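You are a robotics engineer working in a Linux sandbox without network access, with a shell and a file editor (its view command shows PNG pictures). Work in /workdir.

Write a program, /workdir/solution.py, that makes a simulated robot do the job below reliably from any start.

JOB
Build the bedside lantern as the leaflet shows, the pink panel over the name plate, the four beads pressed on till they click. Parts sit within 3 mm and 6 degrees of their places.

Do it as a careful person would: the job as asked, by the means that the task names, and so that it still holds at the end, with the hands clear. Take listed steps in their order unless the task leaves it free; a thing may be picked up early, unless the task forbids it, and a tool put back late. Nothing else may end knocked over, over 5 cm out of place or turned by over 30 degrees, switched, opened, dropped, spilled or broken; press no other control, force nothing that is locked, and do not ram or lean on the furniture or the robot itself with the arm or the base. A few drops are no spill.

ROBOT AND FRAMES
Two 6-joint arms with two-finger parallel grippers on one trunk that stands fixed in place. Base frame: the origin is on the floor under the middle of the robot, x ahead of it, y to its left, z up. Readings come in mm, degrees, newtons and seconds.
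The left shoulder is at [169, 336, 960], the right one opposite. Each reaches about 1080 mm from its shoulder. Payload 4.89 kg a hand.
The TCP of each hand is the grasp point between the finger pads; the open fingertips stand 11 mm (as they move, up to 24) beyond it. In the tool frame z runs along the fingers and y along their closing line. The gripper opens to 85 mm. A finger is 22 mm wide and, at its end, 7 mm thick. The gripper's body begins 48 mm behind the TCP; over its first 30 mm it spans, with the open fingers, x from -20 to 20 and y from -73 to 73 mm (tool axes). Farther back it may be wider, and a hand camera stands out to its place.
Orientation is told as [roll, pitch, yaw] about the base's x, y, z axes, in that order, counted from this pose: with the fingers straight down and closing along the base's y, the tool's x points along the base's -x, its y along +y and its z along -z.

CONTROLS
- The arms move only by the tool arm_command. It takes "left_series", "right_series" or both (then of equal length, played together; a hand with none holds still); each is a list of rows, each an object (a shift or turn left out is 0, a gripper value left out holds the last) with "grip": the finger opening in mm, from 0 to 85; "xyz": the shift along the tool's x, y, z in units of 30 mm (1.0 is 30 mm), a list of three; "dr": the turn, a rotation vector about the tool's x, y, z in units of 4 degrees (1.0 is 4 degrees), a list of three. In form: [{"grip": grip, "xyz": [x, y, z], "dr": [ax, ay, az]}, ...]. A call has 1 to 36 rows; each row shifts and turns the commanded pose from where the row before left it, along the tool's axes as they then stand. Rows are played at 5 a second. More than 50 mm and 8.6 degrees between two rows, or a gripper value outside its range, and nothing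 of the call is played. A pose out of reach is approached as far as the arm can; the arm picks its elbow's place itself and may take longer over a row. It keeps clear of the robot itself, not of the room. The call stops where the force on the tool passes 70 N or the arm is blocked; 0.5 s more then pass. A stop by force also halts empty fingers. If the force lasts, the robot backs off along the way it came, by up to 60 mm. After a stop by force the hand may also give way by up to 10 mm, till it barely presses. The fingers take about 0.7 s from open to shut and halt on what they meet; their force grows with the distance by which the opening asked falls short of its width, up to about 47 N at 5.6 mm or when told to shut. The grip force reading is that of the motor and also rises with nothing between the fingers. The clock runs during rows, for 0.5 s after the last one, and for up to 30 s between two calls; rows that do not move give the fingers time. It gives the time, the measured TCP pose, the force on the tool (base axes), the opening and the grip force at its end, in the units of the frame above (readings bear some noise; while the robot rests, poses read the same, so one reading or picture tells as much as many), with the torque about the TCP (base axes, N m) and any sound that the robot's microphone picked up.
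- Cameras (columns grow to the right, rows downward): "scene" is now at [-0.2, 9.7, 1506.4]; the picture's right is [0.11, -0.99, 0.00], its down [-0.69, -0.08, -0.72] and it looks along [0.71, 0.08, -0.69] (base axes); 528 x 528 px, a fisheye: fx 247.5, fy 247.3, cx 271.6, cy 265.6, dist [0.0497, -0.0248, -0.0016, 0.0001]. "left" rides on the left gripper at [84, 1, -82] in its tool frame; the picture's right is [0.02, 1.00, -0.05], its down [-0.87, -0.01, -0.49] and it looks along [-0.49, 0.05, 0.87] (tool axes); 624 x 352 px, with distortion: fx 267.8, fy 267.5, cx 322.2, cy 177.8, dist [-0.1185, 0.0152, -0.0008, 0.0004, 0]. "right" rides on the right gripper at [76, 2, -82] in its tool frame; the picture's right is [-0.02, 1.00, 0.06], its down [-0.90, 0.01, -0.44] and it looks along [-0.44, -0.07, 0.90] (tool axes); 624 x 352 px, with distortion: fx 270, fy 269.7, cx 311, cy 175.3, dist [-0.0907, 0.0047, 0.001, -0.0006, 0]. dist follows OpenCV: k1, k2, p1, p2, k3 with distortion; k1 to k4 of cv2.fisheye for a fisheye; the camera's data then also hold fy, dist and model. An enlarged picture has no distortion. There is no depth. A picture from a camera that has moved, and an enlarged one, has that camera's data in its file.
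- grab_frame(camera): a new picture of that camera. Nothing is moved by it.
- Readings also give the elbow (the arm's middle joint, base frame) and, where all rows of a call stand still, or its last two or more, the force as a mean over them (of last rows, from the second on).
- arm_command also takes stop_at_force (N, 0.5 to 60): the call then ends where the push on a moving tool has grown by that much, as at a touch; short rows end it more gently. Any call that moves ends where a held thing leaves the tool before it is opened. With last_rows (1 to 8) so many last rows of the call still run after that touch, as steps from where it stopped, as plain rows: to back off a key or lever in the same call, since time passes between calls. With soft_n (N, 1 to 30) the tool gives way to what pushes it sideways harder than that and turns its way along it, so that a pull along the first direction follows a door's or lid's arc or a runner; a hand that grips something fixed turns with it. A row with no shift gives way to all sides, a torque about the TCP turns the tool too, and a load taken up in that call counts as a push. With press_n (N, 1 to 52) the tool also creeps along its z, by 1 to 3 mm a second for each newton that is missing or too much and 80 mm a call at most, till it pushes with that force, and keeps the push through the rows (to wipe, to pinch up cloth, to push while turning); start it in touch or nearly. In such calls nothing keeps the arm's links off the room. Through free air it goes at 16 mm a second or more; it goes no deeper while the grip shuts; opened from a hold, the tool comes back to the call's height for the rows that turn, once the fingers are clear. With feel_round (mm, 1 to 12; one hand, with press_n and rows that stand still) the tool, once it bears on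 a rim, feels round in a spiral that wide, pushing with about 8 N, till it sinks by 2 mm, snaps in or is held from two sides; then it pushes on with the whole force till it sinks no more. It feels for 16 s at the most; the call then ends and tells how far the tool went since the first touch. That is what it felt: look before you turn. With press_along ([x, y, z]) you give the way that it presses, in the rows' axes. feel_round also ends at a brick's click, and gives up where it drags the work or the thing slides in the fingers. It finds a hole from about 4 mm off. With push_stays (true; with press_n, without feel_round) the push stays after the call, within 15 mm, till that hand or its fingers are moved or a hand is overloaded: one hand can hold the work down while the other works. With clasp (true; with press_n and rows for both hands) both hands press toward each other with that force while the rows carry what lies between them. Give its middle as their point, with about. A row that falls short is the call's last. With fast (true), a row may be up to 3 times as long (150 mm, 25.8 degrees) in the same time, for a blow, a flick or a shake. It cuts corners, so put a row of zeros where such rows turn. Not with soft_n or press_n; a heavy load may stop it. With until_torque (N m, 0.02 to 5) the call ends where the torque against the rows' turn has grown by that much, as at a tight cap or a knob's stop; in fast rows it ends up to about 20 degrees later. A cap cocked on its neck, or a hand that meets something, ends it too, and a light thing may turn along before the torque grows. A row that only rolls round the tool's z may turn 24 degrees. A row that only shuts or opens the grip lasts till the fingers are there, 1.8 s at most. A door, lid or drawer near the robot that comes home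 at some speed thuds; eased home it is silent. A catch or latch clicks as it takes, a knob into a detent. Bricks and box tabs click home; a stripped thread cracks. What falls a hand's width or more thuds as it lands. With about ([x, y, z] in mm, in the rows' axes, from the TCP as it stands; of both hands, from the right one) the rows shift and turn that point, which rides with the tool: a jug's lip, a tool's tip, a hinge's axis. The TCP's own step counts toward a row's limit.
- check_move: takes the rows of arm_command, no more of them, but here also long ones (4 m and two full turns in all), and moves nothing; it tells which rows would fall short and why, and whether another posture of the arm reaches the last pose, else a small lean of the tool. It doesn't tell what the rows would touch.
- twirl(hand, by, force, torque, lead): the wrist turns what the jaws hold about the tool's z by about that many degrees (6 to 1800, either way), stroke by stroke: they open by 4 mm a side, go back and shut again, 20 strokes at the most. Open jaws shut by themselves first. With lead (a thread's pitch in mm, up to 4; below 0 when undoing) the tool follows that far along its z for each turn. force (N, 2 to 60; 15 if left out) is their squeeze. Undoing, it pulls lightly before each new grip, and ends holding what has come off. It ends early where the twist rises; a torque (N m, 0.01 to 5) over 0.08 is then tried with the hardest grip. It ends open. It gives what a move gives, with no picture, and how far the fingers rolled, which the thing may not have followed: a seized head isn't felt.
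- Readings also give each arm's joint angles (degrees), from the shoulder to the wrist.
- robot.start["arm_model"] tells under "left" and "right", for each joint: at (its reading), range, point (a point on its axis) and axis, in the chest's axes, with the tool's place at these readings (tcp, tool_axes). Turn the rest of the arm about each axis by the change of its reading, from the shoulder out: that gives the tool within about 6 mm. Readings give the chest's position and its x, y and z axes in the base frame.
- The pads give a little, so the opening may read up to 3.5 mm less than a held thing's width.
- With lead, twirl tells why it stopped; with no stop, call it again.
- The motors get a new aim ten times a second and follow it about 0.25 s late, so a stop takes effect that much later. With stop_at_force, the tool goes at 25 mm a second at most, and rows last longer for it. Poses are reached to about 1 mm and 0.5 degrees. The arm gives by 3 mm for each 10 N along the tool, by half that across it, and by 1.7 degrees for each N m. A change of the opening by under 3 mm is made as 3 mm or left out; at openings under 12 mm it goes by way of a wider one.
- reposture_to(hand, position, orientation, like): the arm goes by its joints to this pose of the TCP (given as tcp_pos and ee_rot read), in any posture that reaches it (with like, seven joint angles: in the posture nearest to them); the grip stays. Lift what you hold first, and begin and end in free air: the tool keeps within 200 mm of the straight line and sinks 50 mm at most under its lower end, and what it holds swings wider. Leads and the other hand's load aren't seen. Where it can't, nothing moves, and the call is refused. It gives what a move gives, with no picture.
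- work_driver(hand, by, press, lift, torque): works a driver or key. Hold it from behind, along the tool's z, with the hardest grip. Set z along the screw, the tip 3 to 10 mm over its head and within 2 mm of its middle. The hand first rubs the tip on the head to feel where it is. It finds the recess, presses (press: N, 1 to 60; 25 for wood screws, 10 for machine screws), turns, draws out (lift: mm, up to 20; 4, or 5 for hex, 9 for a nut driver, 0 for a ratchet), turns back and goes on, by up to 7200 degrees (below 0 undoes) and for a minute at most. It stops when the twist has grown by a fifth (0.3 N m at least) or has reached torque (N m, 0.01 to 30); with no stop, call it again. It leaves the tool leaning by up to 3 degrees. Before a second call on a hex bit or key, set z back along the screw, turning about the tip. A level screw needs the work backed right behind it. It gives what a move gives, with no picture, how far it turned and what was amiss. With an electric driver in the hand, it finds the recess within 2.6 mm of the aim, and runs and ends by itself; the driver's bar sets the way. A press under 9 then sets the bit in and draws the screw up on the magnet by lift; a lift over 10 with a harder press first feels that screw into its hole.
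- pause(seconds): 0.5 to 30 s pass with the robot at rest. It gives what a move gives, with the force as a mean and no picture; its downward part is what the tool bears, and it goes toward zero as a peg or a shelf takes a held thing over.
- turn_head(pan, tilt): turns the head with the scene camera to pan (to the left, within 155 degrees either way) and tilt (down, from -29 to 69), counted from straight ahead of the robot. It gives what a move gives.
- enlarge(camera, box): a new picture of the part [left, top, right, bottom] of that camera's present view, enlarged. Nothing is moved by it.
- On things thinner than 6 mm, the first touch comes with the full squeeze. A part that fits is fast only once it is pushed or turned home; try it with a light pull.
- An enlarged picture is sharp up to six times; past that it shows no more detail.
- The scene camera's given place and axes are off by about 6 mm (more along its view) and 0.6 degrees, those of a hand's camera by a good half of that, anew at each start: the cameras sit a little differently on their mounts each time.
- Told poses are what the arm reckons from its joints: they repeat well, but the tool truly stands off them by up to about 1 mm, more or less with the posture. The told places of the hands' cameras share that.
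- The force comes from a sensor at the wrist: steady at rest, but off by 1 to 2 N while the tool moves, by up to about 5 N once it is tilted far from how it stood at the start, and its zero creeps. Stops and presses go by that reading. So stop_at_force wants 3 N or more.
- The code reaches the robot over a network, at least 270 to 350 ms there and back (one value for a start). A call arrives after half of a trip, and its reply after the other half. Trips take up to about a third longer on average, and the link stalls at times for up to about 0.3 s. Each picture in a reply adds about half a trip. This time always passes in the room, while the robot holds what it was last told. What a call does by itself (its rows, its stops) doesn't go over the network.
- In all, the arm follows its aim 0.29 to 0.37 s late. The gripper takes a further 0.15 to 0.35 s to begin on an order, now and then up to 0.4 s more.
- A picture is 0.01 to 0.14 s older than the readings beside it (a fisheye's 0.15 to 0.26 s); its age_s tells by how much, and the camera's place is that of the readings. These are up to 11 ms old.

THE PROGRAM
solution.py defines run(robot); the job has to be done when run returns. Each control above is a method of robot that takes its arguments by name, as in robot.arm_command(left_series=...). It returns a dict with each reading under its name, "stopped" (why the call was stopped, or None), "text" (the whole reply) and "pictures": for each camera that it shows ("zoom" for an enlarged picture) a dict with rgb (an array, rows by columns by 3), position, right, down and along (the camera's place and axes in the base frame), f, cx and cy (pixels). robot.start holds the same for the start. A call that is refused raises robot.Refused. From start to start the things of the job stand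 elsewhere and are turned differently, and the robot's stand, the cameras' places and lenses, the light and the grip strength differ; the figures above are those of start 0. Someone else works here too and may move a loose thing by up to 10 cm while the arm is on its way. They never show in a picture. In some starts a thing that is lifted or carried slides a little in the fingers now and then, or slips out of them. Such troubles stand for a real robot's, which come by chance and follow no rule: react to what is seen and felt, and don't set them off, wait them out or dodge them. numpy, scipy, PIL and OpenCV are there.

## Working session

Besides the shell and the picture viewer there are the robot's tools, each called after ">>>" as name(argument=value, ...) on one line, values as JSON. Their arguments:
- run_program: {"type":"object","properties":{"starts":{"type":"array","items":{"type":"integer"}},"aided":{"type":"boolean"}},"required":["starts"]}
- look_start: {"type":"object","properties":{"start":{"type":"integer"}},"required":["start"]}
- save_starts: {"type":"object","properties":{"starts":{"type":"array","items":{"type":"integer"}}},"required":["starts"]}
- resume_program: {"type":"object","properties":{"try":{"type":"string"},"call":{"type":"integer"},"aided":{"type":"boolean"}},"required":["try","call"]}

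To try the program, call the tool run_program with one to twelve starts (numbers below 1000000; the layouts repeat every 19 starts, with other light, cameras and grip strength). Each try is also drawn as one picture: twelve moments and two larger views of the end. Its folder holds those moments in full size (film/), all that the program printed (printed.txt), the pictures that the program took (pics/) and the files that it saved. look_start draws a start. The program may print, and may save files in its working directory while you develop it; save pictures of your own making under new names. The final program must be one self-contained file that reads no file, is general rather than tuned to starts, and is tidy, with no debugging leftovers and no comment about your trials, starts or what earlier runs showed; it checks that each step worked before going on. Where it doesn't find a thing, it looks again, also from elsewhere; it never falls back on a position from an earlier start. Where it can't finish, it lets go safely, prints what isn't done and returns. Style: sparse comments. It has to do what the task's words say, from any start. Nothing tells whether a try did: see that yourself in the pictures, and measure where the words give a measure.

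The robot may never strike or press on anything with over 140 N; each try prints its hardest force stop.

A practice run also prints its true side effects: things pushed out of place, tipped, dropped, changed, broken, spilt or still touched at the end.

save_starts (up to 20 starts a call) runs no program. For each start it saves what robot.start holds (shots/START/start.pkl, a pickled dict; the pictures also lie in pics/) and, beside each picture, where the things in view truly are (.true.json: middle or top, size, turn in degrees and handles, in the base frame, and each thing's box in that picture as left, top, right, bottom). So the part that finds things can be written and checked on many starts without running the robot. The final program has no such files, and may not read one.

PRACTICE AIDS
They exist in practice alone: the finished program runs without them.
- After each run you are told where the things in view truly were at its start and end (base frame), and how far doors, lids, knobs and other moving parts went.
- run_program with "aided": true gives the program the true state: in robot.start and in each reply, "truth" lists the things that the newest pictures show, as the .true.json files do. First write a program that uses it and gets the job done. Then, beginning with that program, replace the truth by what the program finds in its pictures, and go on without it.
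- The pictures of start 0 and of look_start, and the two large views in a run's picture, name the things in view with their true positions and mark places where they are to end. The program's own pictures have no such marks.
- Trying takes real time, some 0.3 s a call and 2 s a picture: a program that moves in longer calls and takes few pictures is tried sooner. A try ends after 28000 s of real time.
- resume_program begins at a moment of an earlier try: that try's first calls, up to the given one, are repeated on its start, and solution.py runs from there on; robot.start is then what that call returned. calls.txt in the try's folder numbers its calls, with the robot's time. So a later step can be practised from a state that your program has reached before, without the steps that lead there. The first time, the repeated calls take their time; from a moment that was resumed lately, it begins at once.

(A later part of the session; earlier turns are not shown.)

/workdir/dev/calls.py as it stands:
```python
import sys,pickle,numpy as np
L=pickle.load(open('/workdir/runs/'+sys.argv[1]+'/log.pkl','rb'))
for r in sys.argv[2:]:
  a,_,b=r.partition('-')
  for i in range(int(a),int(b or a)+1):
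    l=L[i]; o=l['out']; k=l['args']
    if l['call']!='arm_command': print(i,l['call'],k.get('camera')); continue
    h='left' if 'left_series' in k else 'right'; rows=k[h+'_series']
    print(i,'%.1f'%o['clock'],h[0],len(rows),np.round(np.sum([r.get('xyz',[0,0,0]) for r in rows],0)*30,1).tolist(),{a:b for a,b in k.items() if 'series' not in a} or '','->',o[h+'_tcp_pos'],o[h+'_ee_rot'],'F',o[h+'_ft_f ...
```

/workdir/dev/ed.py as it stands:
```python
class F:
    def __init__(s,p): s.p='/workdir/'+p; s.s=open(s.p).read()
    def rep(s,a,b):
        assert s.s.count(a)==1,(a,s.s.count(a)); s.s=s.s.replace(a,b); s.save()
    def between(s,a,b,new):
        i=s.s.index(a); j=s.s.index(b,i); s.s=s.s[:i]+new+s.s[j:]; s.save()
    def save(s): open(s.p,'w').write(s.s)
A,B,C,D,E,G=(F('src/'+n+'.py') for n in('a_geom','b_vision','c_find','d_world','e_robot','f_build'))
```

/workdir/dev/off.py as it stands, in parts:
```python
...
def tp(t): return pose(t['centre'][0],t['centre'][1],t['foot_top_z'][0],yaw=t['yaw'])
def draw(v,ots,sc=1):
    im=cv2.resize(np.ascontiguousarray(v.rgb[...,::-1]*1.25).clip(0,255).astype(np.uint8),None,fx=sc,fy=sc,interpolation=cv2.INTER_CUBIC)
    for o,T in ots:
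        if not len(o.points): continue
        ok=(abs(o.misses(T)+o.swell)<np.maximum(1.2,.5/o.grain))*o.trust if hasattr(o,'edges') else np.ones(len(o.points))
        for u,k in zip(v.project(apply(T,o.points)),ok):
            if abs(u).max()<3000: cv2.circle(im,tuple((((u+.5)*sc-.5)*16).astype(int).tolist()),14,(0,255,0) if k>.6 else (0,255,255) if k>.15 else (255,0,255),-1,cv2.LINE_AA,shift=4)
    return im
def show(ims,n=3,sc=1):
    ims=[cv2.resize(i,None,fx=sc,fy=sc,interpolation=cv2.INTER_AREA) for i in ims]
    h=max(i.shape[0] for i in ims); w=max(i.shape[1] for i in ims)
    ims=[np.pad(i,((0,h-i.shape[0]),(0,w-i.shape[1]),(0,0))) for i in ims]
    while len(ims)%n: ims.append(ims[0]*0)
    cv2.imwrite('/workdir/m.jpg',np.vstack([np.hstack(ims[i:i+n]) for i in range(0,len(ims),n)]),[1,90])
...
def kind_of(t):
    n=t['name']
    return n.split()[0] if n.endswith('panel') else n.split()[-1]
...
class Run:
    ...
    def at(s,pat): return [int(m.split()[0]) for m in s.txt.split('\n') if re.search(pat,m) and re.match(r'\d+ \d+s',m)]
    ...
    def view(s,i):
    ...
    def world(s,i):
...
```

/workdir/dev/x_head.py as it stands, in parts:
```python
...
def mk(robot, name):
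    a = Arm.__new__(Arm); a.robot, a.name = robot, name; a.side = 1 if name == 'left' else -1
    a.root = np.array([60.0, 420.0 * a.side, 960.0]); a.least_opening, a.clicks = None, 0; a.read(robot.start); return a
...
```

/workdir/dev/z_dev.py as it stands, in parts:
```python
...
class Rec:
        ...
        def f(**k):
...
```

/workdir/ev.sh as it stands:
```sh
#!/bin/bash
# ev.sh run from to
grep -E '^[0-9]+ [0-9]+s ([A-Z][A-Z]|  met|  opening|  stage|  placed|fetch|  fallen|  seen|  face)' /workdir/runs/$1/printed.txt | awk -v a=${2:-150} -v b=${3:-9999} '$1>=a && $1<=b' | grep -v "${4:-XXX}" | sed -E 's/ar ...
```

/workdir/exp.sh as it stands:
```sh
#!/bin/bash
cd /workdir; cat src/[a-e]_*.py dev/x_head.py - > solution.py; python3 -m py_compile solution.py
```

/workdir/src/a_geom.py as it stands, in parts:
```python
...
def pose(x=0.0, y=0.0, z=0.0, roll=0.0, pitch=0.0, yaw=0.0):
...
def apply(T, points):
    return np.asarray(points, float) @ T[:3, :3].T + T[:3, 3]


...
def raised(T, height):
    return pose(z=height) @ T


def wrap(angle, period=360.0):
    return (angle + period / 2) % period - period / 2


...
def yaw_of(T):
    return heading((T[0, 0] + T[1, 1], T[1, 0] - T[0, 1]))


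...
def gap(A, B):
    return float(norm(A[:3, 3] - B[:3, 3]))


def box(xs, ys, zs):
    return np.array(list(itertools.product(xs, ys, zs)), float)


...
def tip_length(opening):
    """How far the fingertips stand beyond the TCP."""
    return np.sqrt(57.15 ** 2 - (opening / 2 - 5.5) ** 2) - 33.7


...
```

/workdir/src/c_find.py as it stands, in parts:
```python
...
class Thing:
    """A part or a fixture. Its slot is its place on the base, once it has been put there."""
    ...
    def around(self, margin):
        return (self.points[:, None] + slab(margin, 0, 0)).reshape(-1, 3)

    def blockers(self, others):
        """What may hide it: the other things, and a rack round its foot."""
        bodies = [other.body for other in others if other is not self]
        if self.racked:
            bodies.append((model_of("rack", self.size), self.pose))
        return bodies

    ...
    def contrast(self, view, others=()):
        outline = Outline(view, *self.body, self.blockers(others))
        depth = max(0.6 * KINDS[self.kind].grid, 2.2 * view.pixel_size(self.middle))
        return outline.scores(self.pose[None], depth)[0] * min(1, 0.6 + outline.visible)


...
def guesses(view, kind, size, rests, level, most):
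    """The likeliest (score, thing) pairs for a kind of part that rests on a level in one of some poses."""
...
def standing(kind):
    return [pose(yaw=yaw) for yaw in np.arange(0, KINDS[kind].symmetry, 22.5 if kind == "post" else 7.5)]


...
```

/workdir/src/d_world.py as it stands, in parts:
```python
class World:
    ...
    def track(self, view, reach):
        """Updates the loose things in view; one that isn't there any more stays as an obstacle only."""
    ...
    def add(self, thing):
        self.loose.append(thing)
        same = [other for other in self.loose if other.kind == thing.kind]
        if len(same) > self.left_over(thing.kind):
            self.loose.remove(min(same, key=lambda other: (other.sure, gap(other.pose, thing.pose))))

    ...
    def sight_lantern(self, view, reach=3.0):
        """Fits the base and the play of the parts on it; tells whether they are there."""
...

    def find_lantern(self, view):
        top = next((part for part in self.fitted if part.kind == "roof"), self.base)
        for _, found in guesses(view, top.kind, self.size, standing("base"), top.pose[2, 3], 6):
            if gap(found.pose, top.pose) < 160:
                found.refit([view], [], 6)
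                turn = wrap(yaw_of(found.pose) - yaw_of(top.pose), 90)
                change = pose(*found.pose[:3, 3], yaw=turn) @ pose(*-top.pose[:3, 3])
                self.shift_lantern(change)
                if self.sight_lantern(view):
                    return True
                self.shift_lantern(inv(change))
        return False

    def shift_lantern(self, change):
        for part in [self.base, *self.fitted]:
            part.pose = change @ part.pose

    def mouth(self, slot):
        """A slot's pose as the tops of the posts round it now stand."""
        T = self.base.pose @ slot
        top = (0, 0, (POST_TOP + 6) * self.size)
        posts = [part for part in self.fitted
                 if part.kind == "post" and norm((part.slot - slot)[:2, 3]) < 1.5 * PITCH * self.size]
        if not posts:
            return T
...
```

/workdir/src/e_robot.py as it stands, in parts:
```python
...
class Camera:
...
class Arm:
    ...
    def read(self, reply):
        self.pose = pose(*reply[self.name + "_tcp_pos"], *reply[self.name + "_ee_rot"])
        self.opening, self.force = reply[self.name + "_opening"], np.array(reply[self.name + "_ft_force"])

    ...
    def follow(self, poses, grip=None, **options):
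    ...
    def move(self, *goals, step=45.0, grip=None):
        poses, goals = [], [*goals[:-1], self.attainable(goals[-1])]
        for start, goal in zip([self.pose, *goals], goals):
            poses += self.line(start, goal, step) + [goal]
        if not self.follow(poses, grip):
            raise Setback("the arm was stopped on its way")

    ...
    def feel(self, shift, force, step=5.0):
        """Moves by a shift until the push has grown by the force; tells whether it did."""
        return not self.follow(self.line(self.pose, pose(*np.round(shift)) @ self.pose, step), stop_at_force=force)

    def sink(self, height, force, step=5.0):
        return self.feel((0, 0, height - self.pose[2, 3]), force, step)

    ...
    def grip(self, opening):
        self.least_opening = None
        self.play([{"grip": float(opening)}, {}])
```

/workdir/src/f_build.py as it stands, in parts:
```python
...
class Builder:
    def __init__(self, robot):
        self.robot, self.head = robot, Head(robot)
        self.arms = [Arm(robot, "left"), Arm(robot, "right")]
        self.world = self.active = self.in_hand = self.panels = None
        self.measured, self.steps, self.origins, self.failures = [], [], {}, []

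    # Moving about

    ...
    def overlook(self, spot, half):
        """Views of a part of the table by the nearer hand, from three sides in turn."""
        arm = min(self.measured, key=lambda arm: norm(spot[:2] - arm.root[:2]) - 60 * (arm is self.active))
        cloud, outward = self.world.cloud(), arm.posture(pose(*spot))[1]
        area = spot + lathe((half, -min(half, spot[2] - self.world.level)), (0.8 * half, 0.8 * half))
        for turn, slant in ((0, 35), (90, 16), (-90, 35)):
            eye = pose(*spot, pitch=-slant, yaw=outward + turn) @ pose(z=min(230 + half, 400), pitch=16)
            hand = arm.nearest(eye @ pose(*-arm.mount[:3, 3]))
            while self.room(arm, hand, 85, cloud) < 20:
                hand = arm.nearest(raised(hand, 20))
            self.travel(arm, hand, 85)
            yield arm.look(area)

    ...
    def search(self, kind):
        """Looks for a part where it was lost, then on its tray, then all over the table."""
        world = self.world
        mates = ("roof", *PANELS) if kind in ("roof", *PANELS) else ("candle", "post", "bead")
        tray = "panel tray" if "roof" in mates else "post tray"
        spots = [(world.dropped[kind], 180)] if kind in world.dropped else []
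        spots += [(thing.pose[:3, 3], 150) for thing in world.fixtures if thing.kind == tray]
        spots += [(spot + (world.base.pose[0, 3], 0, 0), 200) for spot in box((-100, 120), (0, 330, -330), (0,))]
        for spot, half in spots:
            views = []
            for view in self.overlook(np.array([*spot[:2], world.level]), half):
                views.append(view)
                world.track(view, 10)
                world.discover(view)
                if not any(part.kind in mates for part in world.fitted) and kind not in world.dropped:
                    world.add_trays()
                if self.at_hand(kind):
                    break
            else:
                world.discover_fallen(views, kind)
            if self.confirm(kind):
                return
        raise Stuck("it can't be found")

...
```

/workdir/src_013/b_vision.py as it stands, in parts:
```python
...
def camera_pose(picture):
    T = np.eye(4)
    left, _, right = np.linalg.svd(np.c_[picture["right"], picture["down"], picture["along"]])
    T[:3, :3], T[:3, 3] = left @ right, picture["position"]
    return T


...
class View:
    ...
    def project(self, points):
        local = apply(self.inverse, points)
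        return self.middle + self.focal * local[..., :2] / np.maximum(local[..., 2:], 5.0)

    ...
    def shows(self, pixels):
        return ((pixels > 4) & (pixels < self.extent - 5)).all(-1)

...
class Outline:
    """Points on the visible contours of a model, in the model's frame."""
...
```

```bash
cd /workdir && cat > dev/t26.py <<'E'
exec(open('/workdir/dev/off.py').read())
R=Run('013_start107'); ims=[]
for i in (242,244,246,248,279,281,283,285):
    W=R.world(i); v=R.view(i); t=[t for t in v.truth if kind_of(t)=='base'][0]; T=tp(t)
    g=guesses(v,'base',W.size,standing('base'),W.level,6)
    print(i,'true',(T-W.base.pose)[:2,3],'%.0f'%wrap(t['yaw']-yaw_of(W.base.pose),90),'tilt',t['tilt'],[('%.2f'%s,round(gap(f.pose,T)),round(wrap(t['yaw']-yaw_of(f.pose),90))) for s,f in g], '%.2f'%Thing('base',W.size,T).contrast(v))
    ims.append(draw(v,[(Outline(v,W.base.model,T),T)]))
show(ims,4,.5)
E
python3 dev/t26.py
```

```text
242 true [-1.93 11.88] -10 tilt 0 [] 0.58
244 true [-1.93 11.88] -10 tilt 0 [('0.30', 289, -28), ('0.21', 358, -35)] 0.42
246 true [-1.93 11.88] -10 tilt 0 [] 0.56
248 true [-1.93 11.88] -10 tilt 0 [('0.25', 278, 18), ('0.24', 34, -5), ('0.23', 7, 2), ('0.23', 68, -42), ('0.18', 258, 18)] 0.46
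279 true [-1.93 11.88] -10 tilt 0 [('0.24', 346, -35)] 0.48
281 true [-1.93 11.88] -10 tilt 0 [('0.21', 305, 18), ('0.19', 263, 25)] 0.39
283 true [-1.93 11.88] -10 tilt 0 [('0.28', 23, 2), ('0.26', 303, -42), ('0.24', 348, -28)] 0.49
285 true [-1.93 11.88] -10 tilt 0 [('0.24', 259, 18)] 0.42
```

View /workdir/m.jpg

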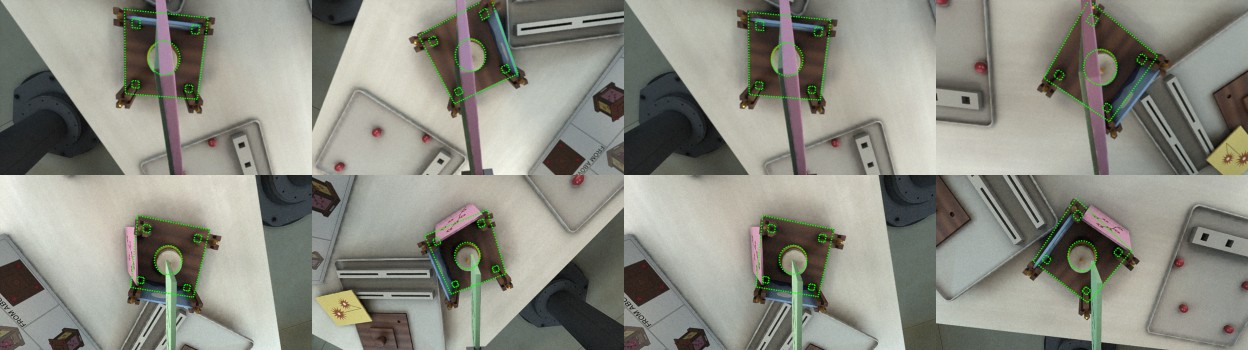

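```bash
cd /workdir && python3 - <<'E'
exec(open('dev/ed.py').read())
D.between('    def find_lantern(self, view):','    def shift_lantern','''    def find_lantern(self, view):
        """Looks for the lantern round its last place; tells whether it was found."""
        parts, others = [self.base, *self.fitted], [thing for thing in [self.base, *self.fitted, self.held] if thing]

        def best_changes(reach, step, turn, count):
            middle = self.base.pose[:3, 3]
            shifts, turns = np.arange(-reach, reach + 1, step), np.arange(-turn, turn + 1, step)
            changes = np.array([pose(*middle + (x, y, 0), yaw=yaw) for x, y, yaw in box(shifts, shifts, turns)])
            changes, scores = changes @ pose(*-middle), 0
            for part in parts:
                outline = Outline(view, *part.body, part.blockers(others), spacing=12)
                scores += outline.scores(changes @ part.pose, 0.8 * step) * len(outline.points)
            return changes[np.argsort(-scores)[:count]]

        for change in best_changes(126, 6, 42, 30)[::5]:
            self.shift_lantern(change)
            finer, = best_changes(12, 2, 10, 1)
            self.shift_lantern(finer)
            if view.shows(view.project(self.base.middle)) and self.sight_lantern(view):
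                return True
            self.shift_lantern(inv(finer @ change))
        return False

''')
G.rep('''                views.append(view)
                world.track(view, 10)
''','''                views.append(view)
                if kind in world.dropped and view.shows(view.project(world.base.points)).all():
                    world.sight_lantern(view) or world.find_lantern(view)
                world.track(view, 10)
''')
G.rep('''        for turn, slant in ((0, 35), (90, 16), (-90, 35)):''','''        swerve = next(self.swerves)
        for turn, slant in ((0, 35), (90 + swerve, 16), (swerve - 90, 35)):''')
G.rep('''        self.measured, self.steps, self.origins, self.failures = [], [], {}, []
''','''        self.measured, self.steps, self.origins, self.failures = [], [], {}, []
        self.swerves = itertools.cycle((0, 0, 0, 25, -25))
''')
E
cat > dev/t26.py <<'E'
exec(open('/workdir/dev/off.py').read())
def trace(*a,**k): pass
from multiprocessing import Pool
def job(d):
    R=Run(d[5:]); rng=np.random.default_rng(1); out=[]; seen=set()
    for i in R.files:
        if 'world' not in R.L[i] or R.L[i]['args']['camera']=='scene': continue
        n=len(R.L[i]['world']['fitted']); B=R.L[i]['world']['base']['pose']
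        if n in seen or n==0 or norm(R.L[i]['out']['pictures']['zoom']['position']-B[:3,3])<380: continue
        W=R.world(i); v=R.view(i); t=[t for t in v.truth if kind_of(t)=='base']
        if not t or not v.shows(v.project(W.base.around(20))).all(): continue
        seen.add(n); T=tp(t[0]); m=W.base.pose[:3,3]; y0=yaw_of(W.base.pose)
        if W.held: W.held.pose=v.H@W.in_hand
        k=rng.choice([.15,1]); W.shift_lantern(pose(*m+np.r_[rng.uniform(-70,70,2)*k,0],yaw=rng.uniform(-25,25))@pose(*-m)); t0=time.process_time()
        ok=W.find_lantern(v); e=norm((W.base.pose-T)[:2,3])
        out.append((n,'ok' if ok and e<3 and abs(wrap(yaw_of(W.base.pose)-y0))<15 else 'wrong %.0f'%e if ok else 'none',d[5:],i,time.process_time()-t0))
    return out
o=sum(Pool(2).map(job,sorted(glob.glob('runs/013*')+glob.glob('runs/020*')),1),[])
print(sorted(collections.Counter(x[:2] for x in o).items()),max(x[4] for x in o),[x[:4] for x in o if x[1]!='ok'])
E
OMP_NUM_THREADS=1 python3 dev/t26.py
```

```text
[((1, 'ok'), 9), ((2, 'ok'), 10), ((3, 'ok'), 6), ((4, 'ok'), 6), ((5, 'ok'), 11), ((6, 'ok'), 7), ((7, 'ok'), 6), ((8, 'ok'), 2), ((9, 'ok'), 2)] 1.0085468339999988 []
```

```bash
cd /workdir && python3 - <<'E'
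exec(open('dev/ed.py').read())
G.rep('''                if kind in world.dropped and view.shows(view.project(world.base.points)).all():
                    world.sight_lantern(view) or world.find_lantern(view)
''','''                in_view = view.shows(view.project(world.base.points)).all()
                if kind in world.dropped and in_view and not world.sight_lantern(view):
                    world.find_lantern(view)
''')
E
cat > dev/t27.py <<'E'
exec(open('/workdir/dev/off.py').read())
ims=[]; n=0
for d in sorted(glob.glob('runs/01[1-3]*')):
    R=Run(d[5:]); F=R.at('s +fallen (blue|green|pink|yellow).*tilt')
    for i in R.at('s SLIPPED (blue|green|pink|yellow)'):
        f=[j for j in F if i<j<i+30][:1]; n+=1
        if not f: continue
        t=int(re.search(r'\n%d \d+s +fallen .*tilt (\d+)'%f[0],R.txt)[1]); print(t,end=' ')
        if abs(t-90)<3:
            j=[k for k in R.files if k<=f[0]][-2]; im=draw(R.view(j),[]); cv2.putText(im,d[5:]+' %d'%j,(3,24),0,.9,(255,255,0),2); ims.append(im)
print(n); show(ims,4,.5)
E
python3 dev/t27.py; cat dev/x_head.py
```

```text
93 90 90 90 96 89 83 90 90 91 97 2 88 90 90 0 71 96 13 9 89 61 100 90 23 90 87 16 0 98 90 73 92 0 91 37
np.set_printoptions(precision=1, suppress=True, linewidth=200, legacy='1.25')
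def trace(*a, **k): pass
def mk(robot, name):
    a = Arm.__new__(Arm); a.robot, a.name = robot, name; a.side = 1 if name == 'left' else -1
    a.root = np.array([60.0, 420.0 * a.side, 960.0]); a.least_opening, a.clicks = None, 0; a.read(robot.start); return a
def snap(a, box=(160, 110, 470, 290)): a.robot.enlarge(camera=a.name, box=list(box))
```

View /workdir/m.jpg

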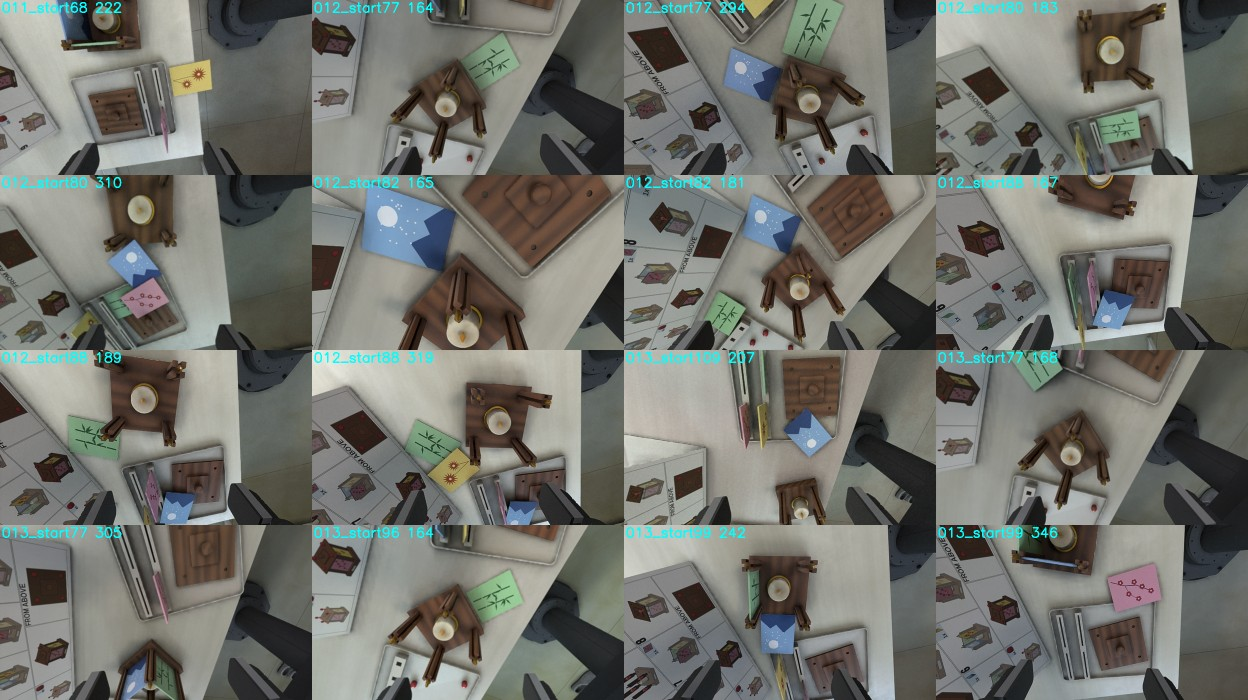

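```bash
cd /workdir && python3 dev/calls.py 013_start96 170-184 | cut -c1-200; ls runs | grep -E "^01[4-9]"; tail -32 runs/019_start96/solution.py 2>/dev/null || ls runs/019_start96; ./ev.sh 013_start96 160 185
```

```text
170 enlarge right
171 384.9 r 25 [-3.6, 55.5, 0.9]  -> [533.0, 58.2, 951.7] [0.0, -18.9, -63.2] F [-1.0, -0.6, -1.2] op 84.7 
172 enlarge right
173 396.7 r 17 [-379.5, -510.8, -70.0]  -> [399.6, -559.2, 1110.5] [0.1, 0.0, -29.8] F [0.0, 0.3, -0.6] op 84.7 
174 403.4 l 20 [279.0, -379.7, 378.3]  -> [517.8, 22.5, 790.7] [-24.0, -1.3, 55.4] F [-0.8, -1.3, 0.6] op 0.0 
175 407.0 l 17 [1.0, 18.3, 41.1] {'stop_at_force': 4} -> [517.6, 21.7, 757.1] [-24.0, -1.2, 55.4] F [-0.6, -1.5, 1.1] op 0.0 stopped in row 14 
176 413.9 r 20 [-282.2, 366.9, 331.8]  -> [591.7, -48.7, 789.7] [6.8, -2.3, 67.2] F [0.2, 0.1, -0.1] op 36.0 
177 418.3 r 20 [1.4, -4.3, 35.7] {'stop_at_force': 4} -> [591.6, -48.8, 759.6] [6.7, -2.3, 67.2] F [0.4, 0.3, 0.7] op 36.0 stopped in row 18 
178 422.0 r 14 [-5.2, 23.7, 3.0] {'stop_at_force': 6} -> [572.8, -35.5, 762.0] [6.4, -2.4, 67.2] F [2.4, -0.7, 3.6] op 36.5 
179 424.3 r 7 [1.7, -5.6, -41.0]  -> [580.3, -41.8, 799.8] [6.8, -2.3, 67.2] F [-0.2, 0.7, -0.3] op 36.0 
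180 426.4 l 6 [0.0, 5.1, -52.6]  -> [495.4, 35.2, 803.0] [-24.0, -1.3, 55.4] F [-0.8, -1.4, 0.2] op 0.0 
181 430.8 l 16 [-303.5, 366.3, -375.5]  -> [399.4, 559.8, 1110.3] [0.1, -0.1, 29.9] F [-0.1, -0.6, -0.1] op 0.0 
182 432.8 r 4 [-2.4, 7.1, -59.5]  -> [580.1, -41.9, 859.9] [6.8, -2.3, 67.2] F [0.3, 0.4, -0.1] op 36.0 
183 435.3 r 8 [44.9, 60.2, -97.2]  -> [497.3, -51.3, 951.8] [0.4, -19.3, 26.7] F [0.2, -0.6, 0.3] op 84.7 
184 enlarge right
014_start96
015_start96
016_start96
017_start96
018_start96
019_start96
    def downward(self):
        return (-TOOL_AXES * self.pose[2, :3]).tolist()

    def feel_round(self):
        self.play([{}, {}], press_n=9, feel_round=4, press_along=self.downward())

    def grip(self, opening):
        self.least_opening = None
        self.play([{"grip": float(opening)}, {}])
np.set_printoptions(precision=1, suppress=True, linewidth=200, legacy='1.25')
def trace(*a, **k): pass
def mk(robot, name):
    a = Arm.__new__(Arm); a.robot, a.name = robot, name; a.side = 1 if name == 'left' else -1
    a.root = np.array([60.0, 420.0 * a.side, 960.0]); a.least_opening, a.clicks = None, 0; a.read(robot.start); return a
def snap(a, box=(160, 110, 470, 290)): a.robot.enlarge(camera=a.name, box=list(box))
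def run(robot):
    a, h = mk(robot, 'right'), mk(robot, 'left')
    pic = robot.grab_frame(camera='left')['pictures']['left']
    h.camera = Camera.__new__(Camera); c = h.camera; c.robot, c.name, c.lens = robot, 'left', pic; c.correction, c.gains, c.hue_shift = np.eye(4), np.ones(3), 0.0
    h.mount = inv(h.pose) @ camera_pose(pic)
    way = apply(pose(yaw=146), (1, 0, 0))
    h.move(raised(h.pose, 10)); tip = h.pose @ pose(z=-23); h.move(tip @ pose(roll=-16) @ pose(z=23)); h.sink(730, 4, 2); h.follow([raised(h.pose, -4)])
    a.move(raised(a.pose, 10)); tip = pose(*apply(a.pose, (11, -18, -22)))
    a.move(pose(*-2 * way) @ tip @ pose(yaw=-11.2) @ inv(tip) @ a.pose); a.sink(740, 4, 2)
    start = last = a.pose; F0 = a.force
    for k in (8, 12, 14, 15, 16, 17, 18, 19, 20, 21, 22, 23, 24, 25, 26):
        a.pose = last; last = pose(*(way * k)) @ start; a.follow([last]); r = robot.pause(seconds=0.5); h.read(r); a.read(r)
        d = (a.pose - start)[:3, 3]
        h.look(apply(a.pose, slab(14, -30, -10) + (0, -20, 0))); t = [t for t in robot.enlarge(camera='right', box=[0, 0, 624, 352])['truth'] if 'green' in t['name']][0]
        print(k, '%.1f %.1f' % (d @ way, d[2]), 'F %.1f %.1f' % ((a.force - F0) @ way, a.force[2]), a.opening, 'helper %.1f %.1f z %.1f' % (h.force @ way, h.force[2], h.pose[2, 3]),
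              'panel %.1f' % ((t['centre'] - np.array([569, -15, 0])) @ way), 'pad %.1f' % ((t['centre'] - apply(a.pose, (0, -a.opening / 2, -22))) @ way))
    print(t)
166 fallen green [0.9] [569.0, -13.8, 735.2], [-0.5, -0.8, 0.] | err [0.0 1.1 0.2] tilt 90
172 fallen green [0.9] [568.8, -14.5, 735.5], [-0.5, -0.8, -0.0] | err [-0.1 0.4 0.5] tilt 90
172 TIP UP -1 right cost 73 24
178 met False [-13.4 9.0 2.9] [2.4 -0.7 3.6]
180 SETBACK green it can't be tipped up
```

```bash
cd /workdir && cat >> dev/x_head.py <<'E'
def eye(robot, h):
    pic = robot.grab_frame(camera=h.name)['pictures'][h.name]
    h.camera = c = Camera.__new__(Camera); c.robot, c.name, c.lens = robot, h.name, pic; c.correction, c.gains, c.hue_shift = np.eye(4), np.ones(3), 0.0
    h.mount = inv(h.pose) @ camera_pose(pic)
E
./exp.sh <<'E'
def run(robot):
    a, h = mk(robot, 'right'), mk(robot, 'left'); eye(robot, h); eye(robot, a)
    way = apply(pose(yaw=146), (1, 0, 0)); mid = np.array([569, -15, 735.]); edge = mid - 44 * way
    h.move(raised(h.pose, 10)); tip = h.pose @ pose(z=-23); h.move(tip @ pose(roll=-16) @ pose(z=23)); h.sink(730, 4, 2); h.follow([raised(h.pose, -2)])
    a.move(raised(a.pose, 25)); a.move(pose(*(edge - 16 * way + (0, 0, 35)), yaw=-34), grip=0); a.sink(740, 4, 2)
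    start = last = a.pose; F0 = a.force; print(start[:3, 3], F0)
    def go(k, z):
        nonlocal last
        a.pose = last; last = pose(*np.round(way * k + (0, 0, z))) @ start; a.follow([last]); r = robot.pause(seconds=0.5); h.read(r); a.read(r)
        d = (a.pose - start)[:3, 3]
        t = [t for t in robot.enlarge(camera='right', box=[160, 110, 470, 290])['truth'] if 'green' in t['name']][0]
        print(k, z, '%.1f %.1f' % (d @ way, d[2]), 'F %.1f %.1f' % ((a.force - F0) @ way, a.force[2]), 'helper %.1f %.1f z %.1f' % (h.force @ way, h.force[2], h.pose[2, 3]),
              'panel %.1f' % ((t['centre'] - mid) @ way), t['foot_top_z'], t['tilt'])
        return -(a.force - F0) @ way
    for k in (4, 8, *range(12, 26)):
        if go(k, 0) > 3: break
    for z in (2, 4, 7, 10, 14, 18, 24, 30, 36, 42):
        go(round(k + 88 - np.sqrt(88 ** 2 - z ** 2), 1), z)
E
```

```text
(no output)
```

>>> resume_program(try="013_start96", call=177, aided=true)

```text
start 96: the program ran to its end; ended at 489 s after 63 calls; force stops 0; side effects: ln green is still touched; picture: runs/021_start96/film.png
truly, at the start (base frame, mm): lantern base middle [646.0, 92.0, 751.0], turned 146.0 degrees; battery candle middle [588.0, 239.0, 772.0], turned 36.0 degrees; corner post middle [697.0, 419.0, 819.0], turned 95.0 degrees; corner post middle [701.0, 366.0, 819.0], turned -88.0 degrees; corner post middle [706.0, 312.0, 819.0], turned 95.0 degrees; corner post middle [711.0, 259.0, 819.0], turned -174.0 degrees; yellow lantern panel middle [705.0, -127.0, 796.0], turned -66.0 degrees; pink lantern panel middle [733.0, -235.0, 798.0], turned -69.0 degrees; green lantern panel middle [780.0, -218.0, 798.0], turned -69.0 degrees; blue lantern panel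 middle [742.0, -115.0, 798.0], turned -69.0 degrees; lantern roof middle [610.0, -232.0, 754.0], turned 105.0 degrees; roof bead middle [539.0, 391.0, 747.0], turned -31.0 degrees; roof bead middle [652.0, 320.0, 747.0], turned -118.0 degrees; roof bead middle [518.0, 253.0, 747.0], turned -147.0 degrees; roof bead middle [489.0, 402.0, 747.0], turned -168.0 degrees; lantern panel tray middle [661.0, -204.0, 746.0], turned -69.0 degrees
truly, at the end (base frame, mm): lantern base middle [646.0, 92.0, 751.0], turned 146.0 degrees; battery candle middle [647.0, 92.0, 797.0], turned 107.0 degrees; corner post middle [577.0, 79.0, 822.0], turned -124.0 degrees; corner post middle [659.0, 23.0, 822.0], turned 146.0 degrees; corner post middle [714.0, 105.0, 822.0], turned 146.0 degrees; corner post middle [633.0, 161.0, 822.0], turned -124.0 degrees; yellow lantern panel middle [705.0, -127.0, 796.0], turned -66.0 degrees; pink lantern panel middle [733.0, -235.0, 798.0], turned -70.0 degrees; green lantern panel middle [555.0, -6.0, 756.0], turned -34.0 degrees; lantern roof middle [610.0, -232.0, 754.0], turned 105.0 degrees; lantern panel tray middle [661.0, -204.0, 746.0], turned -70.0 degrees; lantern post tray middle [617.0, 331.0, 747.0], turned -85.0 degrees; lantern leaflet middle [959.0, 36.0, 866.0], turned -88.0 degrees
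[618.4 -48.1 758. ] [-0.1 -0.3  0.1]
4 0 3.5 -0.1 F -0.4 -0.4 helper -0.1 0.9 z 754.9 panel 0.0 [734.0, 737.0] 90
8 0 7.0 -0.2 F -0.5 0.0 helper -0.2 0.9 z 754.9 panel 2.8 [734.0, 737.0] 90
12 0 11.3 -0.2 F -0.3 -0.3 helper -0.2 0.8 z 754.9 panel 7.2 [734.0, 737.0] 90
13 0 11.9 -0.2 F -0.4 -0.1 helper -0.2 1.0 z 754.9 panel 8.0 [734.0, 737.0] 90
14 0 13.4 -0.2 F -0.9 0.3 helper 0.3 2.7 z 755.3 panel 8.6 [734.0, 737.0] 90
15 0 13.4 -0.2 F -1.1 0.0 helper 0.2 2.5 z 755.3 panel 8.6 [734.0, 737.0] 90
16 0 14.7 0.0 F -2.2 0.5 helper 1.3 3.7 z 755.8 panel 10.8 [734.0, 737.0] 90
17 0 15.8 0.3 F -3.1 0.1 helper 2.0 4.6 z 756.2 panel 10.8 [734.0, 737.0] 90
17.0 2 16.1 1.2 F -4.5 0.0 helper 2.8 5.5 z 756.3 panel 12.2 [734.0, 738.0] 90
17.1 4 16.0 3.5 F -1.3 -0.3 helper 2.0 5.4 z 756.4 panel 12.2 [734.0, 740.0] 90
17.3 7 16.2 6.9 F -2.6 -0.5 helper 2.2 5.2 z 756.3 panel 12.2 [734.0, 743.0] 90
17.6 10 16.8 9.8 F -3.4 0.1 helper 2.7 5.4 z 756.3 panel 12.2 [734.0, 747.0] 90
18.1 14 17.2 14.1 F -2.2 -0.3 helper 2.6 5.4 z 756.3 panel 12.2 [734.0, 751.0] 90
18.9 18 18.0 17.5 F -3.8 0.1 helper 3.0 5.3 z 756.3 panel 13.0 [734.0, 754.0] 90
20.3 24 19.4 24.0 F -2.6 0.8 helper 3.6 5.3 z 756.3 panel 13.6 [734.0, 760.0] 90
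22.3 30 20.9 29.6 F -1.4 -0.6 helper 3.6 5.2 z 756.3 panel 14.4 [734.0, 766.0] 90
24.7 36 23.5 36.0 F -1.6 0.4 helper 3.6 5.3 z 756.3 panel 15.8 [734.0, 772.0] 90
27.7 42 26.3 41.9 F -2.7 1.3 helper 3.7 5.2 z 756.2 panel 16.6 [734.0, 778.0] 90
```

```bash
cd /workdir && cat > dev/x_tip.py <<'E'
def run(robot):
    a, h = mk(robot, 'right'), mk(robot, 'left'); eye(robot, h); eye(robot, a)
    way = apply(pose(yaw=146), (1, 0, 0)); mid = np.array([569, -15, 735.5]); G = 36
    pivot = pose(*(mid + 44 * way), roll=90, yaw=56)
    path = [pivot @ pose(roll=-rise) @ pose(z=88 - push, roll=rise + lean - 90) @ pose(z=-depth, pitch=corner * twist) @ pose(yaw=-corner * swivel)
            @ pose(11 * corner, G / 2, tip_length(G), yaw=spin) for rise, push, lean, twist, swivel, depth in np.vstack([stages[:2], *(np.linspace(p, q, 7)[1:] for p, q in zip(stages[1:], stages[2:]))])]
    a.move(raised(a.pose, 25)); a.move(raised(path[0], 15)); a.sink(740, 4, 2); print('z', (a.pose - path[0])[:3, 3])
    def say(k):
        r = robot.pause(seconds=0.5); h.read(r); a.read(r)
        t = [t for t in robot.enlarge(camera='right', box=[160, 110, 470, 290])['truth'] if 'green' in t['name']][0]
        print(k, 'F %.1f %.1f' % (a.force @ way, a.force[2]), 'corner z %.1f' % apply(a.pose @ pose(yaw=spin), (-11 * corner, -G / 2, -tip_length(G)))[2], 'helper %.1f %.1f z %.1f' % (h.force @ way, h.force[2], h.pose[2, 3]),
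              'panel %.1f' % ((t['centre'] - mid) @ way), t['foot_top_z'], t['tilt'], t['yaw'], a.opening)
    met = a.feel(24 * way, FORCE, 2); shift = pose(*(a.pose - path[1])[:3, 3]); print(met, shift[:3, 3]); say('met')
    for k in range(2, len(path), 6):
        a.pose = shift @ path[k - 1]; a.follow([shift @ T for T in path[k:k + 6]], stop_at_force=25); say(k // 6)
    a.grip(0); say('grip')
E
(echo "corner, spin, FORCE = 1, 0, 4
stages = [(0,-8,0,-10,90,0),(0,0,0,-10,90,0),(0,2,0,-10,90,0),(12,2,0,-10,90,0),(20,2,7,-5,50,0),(25,2,10,5,12,0),(28,2,14,22,8,0),(38,2,28,22,0,0),(38,0,28,22,0,12)]"; cat dev/x_tip.py) | ./exp.sh
```

```text
(no output)
```

>>> resume_program(try="013_start96", call=177, aided=true)

```text
start 96: the program ran to its end; ended at 464 s after 32 calls; force stops 0; side effects: ln post1 is still touched; picture: runs/022_start96/film.png
truly, at the start (base frame, mm): lantern base middle [646.0, 92.0, 751.0], turned 146.0 degrees; battery candle middle [588.0, 239.0, 772.0], turned 36.0 degrees; corner post middle [697.0, 419.0, 819.0], turned 95.0 degrees; corner post middle [701.0, 366.0, 819.0], turned -88.0 degrees; corner post middle [706.0, 312.0, 819.0], turned 95.0 degrees; corner post middle [711.0, 259.0, 819.0], turned -174.0 degrees; yellow lantern panel middle [705.0, -127.0, 796.0], turned -66.0 degrees; pink lantern panel middle [733.0, -235.0, 798.0], turned -69.0 degrees; green lantern panel middle [780.0, -218.0, 798.0], turned -69.0 degrees; blue lantern panel middle [742.0, -115.0, 798.0], turned -69.0 degrees; lantern roof middle [610.0, -232.0, 754.0], turned 105.0 degrees; roof bead middle [539.0, 391.0, 747.0], turned -31.0 degrees; roof bead middle [652.0, 320.0, 747.0], turned -118.0 degrees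; roof bead middle [518.0, 253.0, 747.0], turned -147.0 degrees; roof bead middle [489.0, 402.0, 747.0], turned -168.0 degrees; lantern panel tray middle [661.0, -204.0, 746.0], turned -69.0 degrees
truly, at the end (base frame, mm): lantern base middle [660.0, 111.0, 751.0], turned 160.0 degrees; corner post middle [597.0, 81.0, 822.0], turned -110.0 degrees; corner post middle [690.0, 49.0, 822.0], turned 160.0 degrees; corner post middle [723.0, 140.0, 822.0], turned 160.0 degrees; corner post middle [630.0, 174.0, 822.0], turned -110.0 degrees; yellow lantern panel middle [705.0, -127.0, 796.0], turned -66.0 degrees; pink lantern panel middle [733.0, -235.0, 798.0], turned -70.0 degrees; green lantern panel middle [565.0, -12.0, 735.0], turned -34.0 degrees; blue lantern panel middle [741.0, -115.0, 798.0], turned -70.0 degrees; lantern roof middle [610.0, -232.0, 754.0], turned 105.0 degrees; lantern panel tray middle [661.0, -204.0, 746.0], turned -70.0 degrees; lantern post tray middle [617.0, 331.0, 747.0], turned -85.0 degrees; lantern leaflet middle [959.0, 36.0, 866.0], turned -88.0 degrees
z [-0.5  0.1 -0.1]
True [-2.1  1.6  0.5]
met F -1.4 0.5 corner z 736.1 helper 1.1 -0.4 z 757.1 panel 3.6 [734.0, 737.0] 90 -34.0 36.0
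0 F -2.4 0.9 corner z 735.8 helper 2.3 -0.6 z 757.2 panel 3.6 [734.0, 737.0] 90 -34.0 36.0
1 F -0.3 0.4 corner z 752.9 helper 0.2 0.1 z 757.2 panel 5.0 [734.0, 737.0] 90 -34.0 36.0
2 F -0.4 -0.3 corner z 764.7 helper 0.1 0.0 z 757.2 panel 5.0 [734.0, 737.0] 90 -34.0 36.0
3 F -0.4 -0.1 corner z 772.0 helper -0.0 -0.2 z 757.2 panel 5.0 [734.0, 737.0] 90 -34.0 36.0
4 F 1.0 -1.5 corner z 776.3 helper -0.1 0.2 z 757.2 panel 5.0 [734.0, 737.0] 90 -34.0 36.0
5 F 0.4 -1.3 corner z 788.5 helper -0.0 0.3 z 757.2 panel 5.0 [734.0, 737.0] 90 -34.0 36.0
6 F 0.8 -1.5 corner z 779.4 helper 0.0 0.1 z 757.2 panel 5.0 [734.0, 737.0] 90 -34.0 36.0
grip F 0.5 -1.5 corner z 779.5 helper 0.1 0.3 z 757.2 panel 5.0 [734.0, 737.0] 90 -34.0 0.0
```

```bash
cd /workdir && sed -i 's/np.linspace(p, q, 7)/np.linspace(p, q, N + 1)/; s/len(path), 6)/len(path), N)/; s/path\[k:k + 6\]/path[k:k + N]/; s/say(k \/\/ 6)/h.look(apply(a.pose @ pose(yaw=spin), slab(12, -30, -14) + (-11 * corner, -20, 0))); say(k \/\/ N)/; s/mid + 44 \* way), roll/mid + 44 * way + apply(pose(yaw=56), (OFF, 0, 0))), roll/' dev/x_tip.py
(echo "corner, spin, FORCE, N, OFF = -1, 0, 5, 3, -12
stages = [(0,-8,0,-8,90,0),(0,0,0,-8,90,0),(0,3,0,-8,90,0),(1.3,3.5,0,-8,90,0),(3,4,0,-8,90,0),(6,4,0,-8,90,0),(12,4.5,0,-8,90,0),(16,5,3,-7,70,0),(20,5,7,-5,50,0),(22,5,8,0,30,0),(25,5,10,5,12,0),(28,5,14,22,8,0),(38,5,28,22,0,0),(38,0,28,22,0,12)]"; cat dev/x_tip.py) | ./exp.sh
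```

```text
(no output)
```

>>> resume_program(try="013_start96", call=177, aided=true)

```text
start 96: the program ran to its end; ended at 482 s after 59 calls; force stops 0; side effects: the hand isn't clear of ln green; picture: runs/023_start96/film.png
truly, at the start (base frame, mm): lantern base middle [646.0, 92.0, 751.0], turned 146.0 degrees; battery candle middle [588.0, 239.0, 772.0], turned 36.0 degrees; corner post middle [697.0, 419.0, 819.0], turned 95.0 degrees; corner post middle [701.0, 366.0, 819.0], turned -88.0 degrees; corner post middle [706.0, 312.0, 819.0], turned 95.0 degrees; corner post middle [711.0, 259.0, 819.0], turned -174.0 degrees; yellow lantern panel middle [705.0, -127.0, 796.0], turned -66.0 degrees; pink lantern panel middle [733.0, -235.0, 798.0], turned -69.0 degrees; green lantern panel middle [780.0, -218.0, 798.0], turned -69.0 degrees; blue lantern panel middle [742.0, -115.0, 798.0], turned -69.0 degrees; lantern roof middle [610.0, -232.0, 754.0], turned 105.0 degrees; roof bead middle [539.0, 391.0, 747.0], turned -31.0 degrees; roof bead middle [652.0, 320.0, 747.0], turned -118.0 degrees; roof bead middle [518.0, 253.0, 747.0], turned -147.0 degrees; roof bead middle [489.0, 402.0, 747.0], turned -168.0 degrees; lantern panel tray middle [661.0, -204.0, 746.0], turned -69.0 degrees
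truly, at the end (base frame, mm): lantern base middle [646.0, 92.0, 751.0], turned 146.0 degrees; battery candle middle [647.0, 92.0, 797.0], turned 107.0 degrees; corner post middle [577.0, 79.0, 822.0], turned -124.0 degrees; corner post middle [659.0, 23.0, 822.0], turned 146.0 degrees; corner post middle [714.0, 105.0, 822.0], turned 146.0 degrees; corner post middle [633.0, 161.0, 822.0], turned -124.0 degrees; yellow lantern panel middle [663.0, -127.0, 756.0], turned -67.0 degrees; pink lantern panel middle [733.0, -235.0, 798.0], turned -69.0 degrees; green lantern panel middle [569.0, -15.0, 735.0], turned -34.0 degrees; blue lantern panel middle [741.0, -115.0, 798.0], turned -69.0 degrees; lantern roof middle [610.0, -232.0, 754.0], turned 105.0 degrees; lantern panel tray middle [661.0, -204.0, 746.0], turned -69.0 degrees; lantern post tray middle [617.0, 331.0, 747.0], turned -85.0 degrees; lantern leaflet middle [959.0, 36.0, 866.0], turned -88.0 degrees
z [ 1.  -0.6 12. ]
False [-12.8   8.4  11.7]
met F 0.2 -1.0 corner z 747.0 helper -0.4 -0.1 z 757.1 panel 0.0 [734.0, 737.0] 90 -34.0 36.0
0 F 0.1 -0.7 corner z 746.9 helper -0.4 -0.1 z 757.1 panel 0.0 [734.0, 737.0] 90 -34.0 36.0
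1 F 0.3 -1.1 corner z 748.9 helper -0.6 -0.2 z 757.1 panel 0.0 [734.0, 737.0] 90 -34.0 36.0
2 F 0.2 -1.1 corner z 750.9 helper -0.4 -0.1 z 757.1 panel 0.0 [734.0, 737.0] 90 -34.0 36.0
3 F 0.1 -0.9 corner z 755.2 helper -0.2 -0.1 z 757.1 panel 0.0 [734.0, 737.0] 90 -34.0 36.0
4 F -0.3 -0.7 corner z 764.2 helper -0.3 0.2 z 757.1 panel 0.0 [734.0, 737.0] 90 -34.0 36.0
5 F -0.0 -0.2 corner z 768.9 helper -0.3 0.0 z 757.1 panel 0.0 [734.0, 737.0] 90 -34.0 36.0
6 F 0.3 -0.5 corner z 775.2 helper -0.2 0.0 z 757.1 panel 0.0 [734.0, 737.0] 90 -34.0 36.0
7 F -0.3 0.0 corner z 777.6 helper -0.2 0.0 z 757.1 panel 0.0 [734.0, 737.0] 90 -34.0 36.0
8 F -0.4 -0.1 corner z 781.4 helper -0.2 0.0 z 757.1 panel 0.0 [734.0, 737.0] 90 -34.0 36.0
9 F -0.5 0.6 corner z 785.3 helper -0.3 -0.1 z 757.1 panel 0.0 [734.0, 737.0] 90 -34.0 36.0
10 F -0.9 0.2 corner z 797.8 helper -0.2 0.0 z 757.1 panel 0.0 [734.0, 737.0] 90 -34.0 36.0
11 F -0.5 0.8 corner z 790.0 helper -0.3 0.1 z 757.1 panel 0.0 [734.0, 737.0] 90 -34.0 36.0
grip F -0.6 1.0 corner z 790.0 helper -0.3 0.1 z 757.1 panel 0.0 [734.0, 737.0] 90 -34.0 0.0
```

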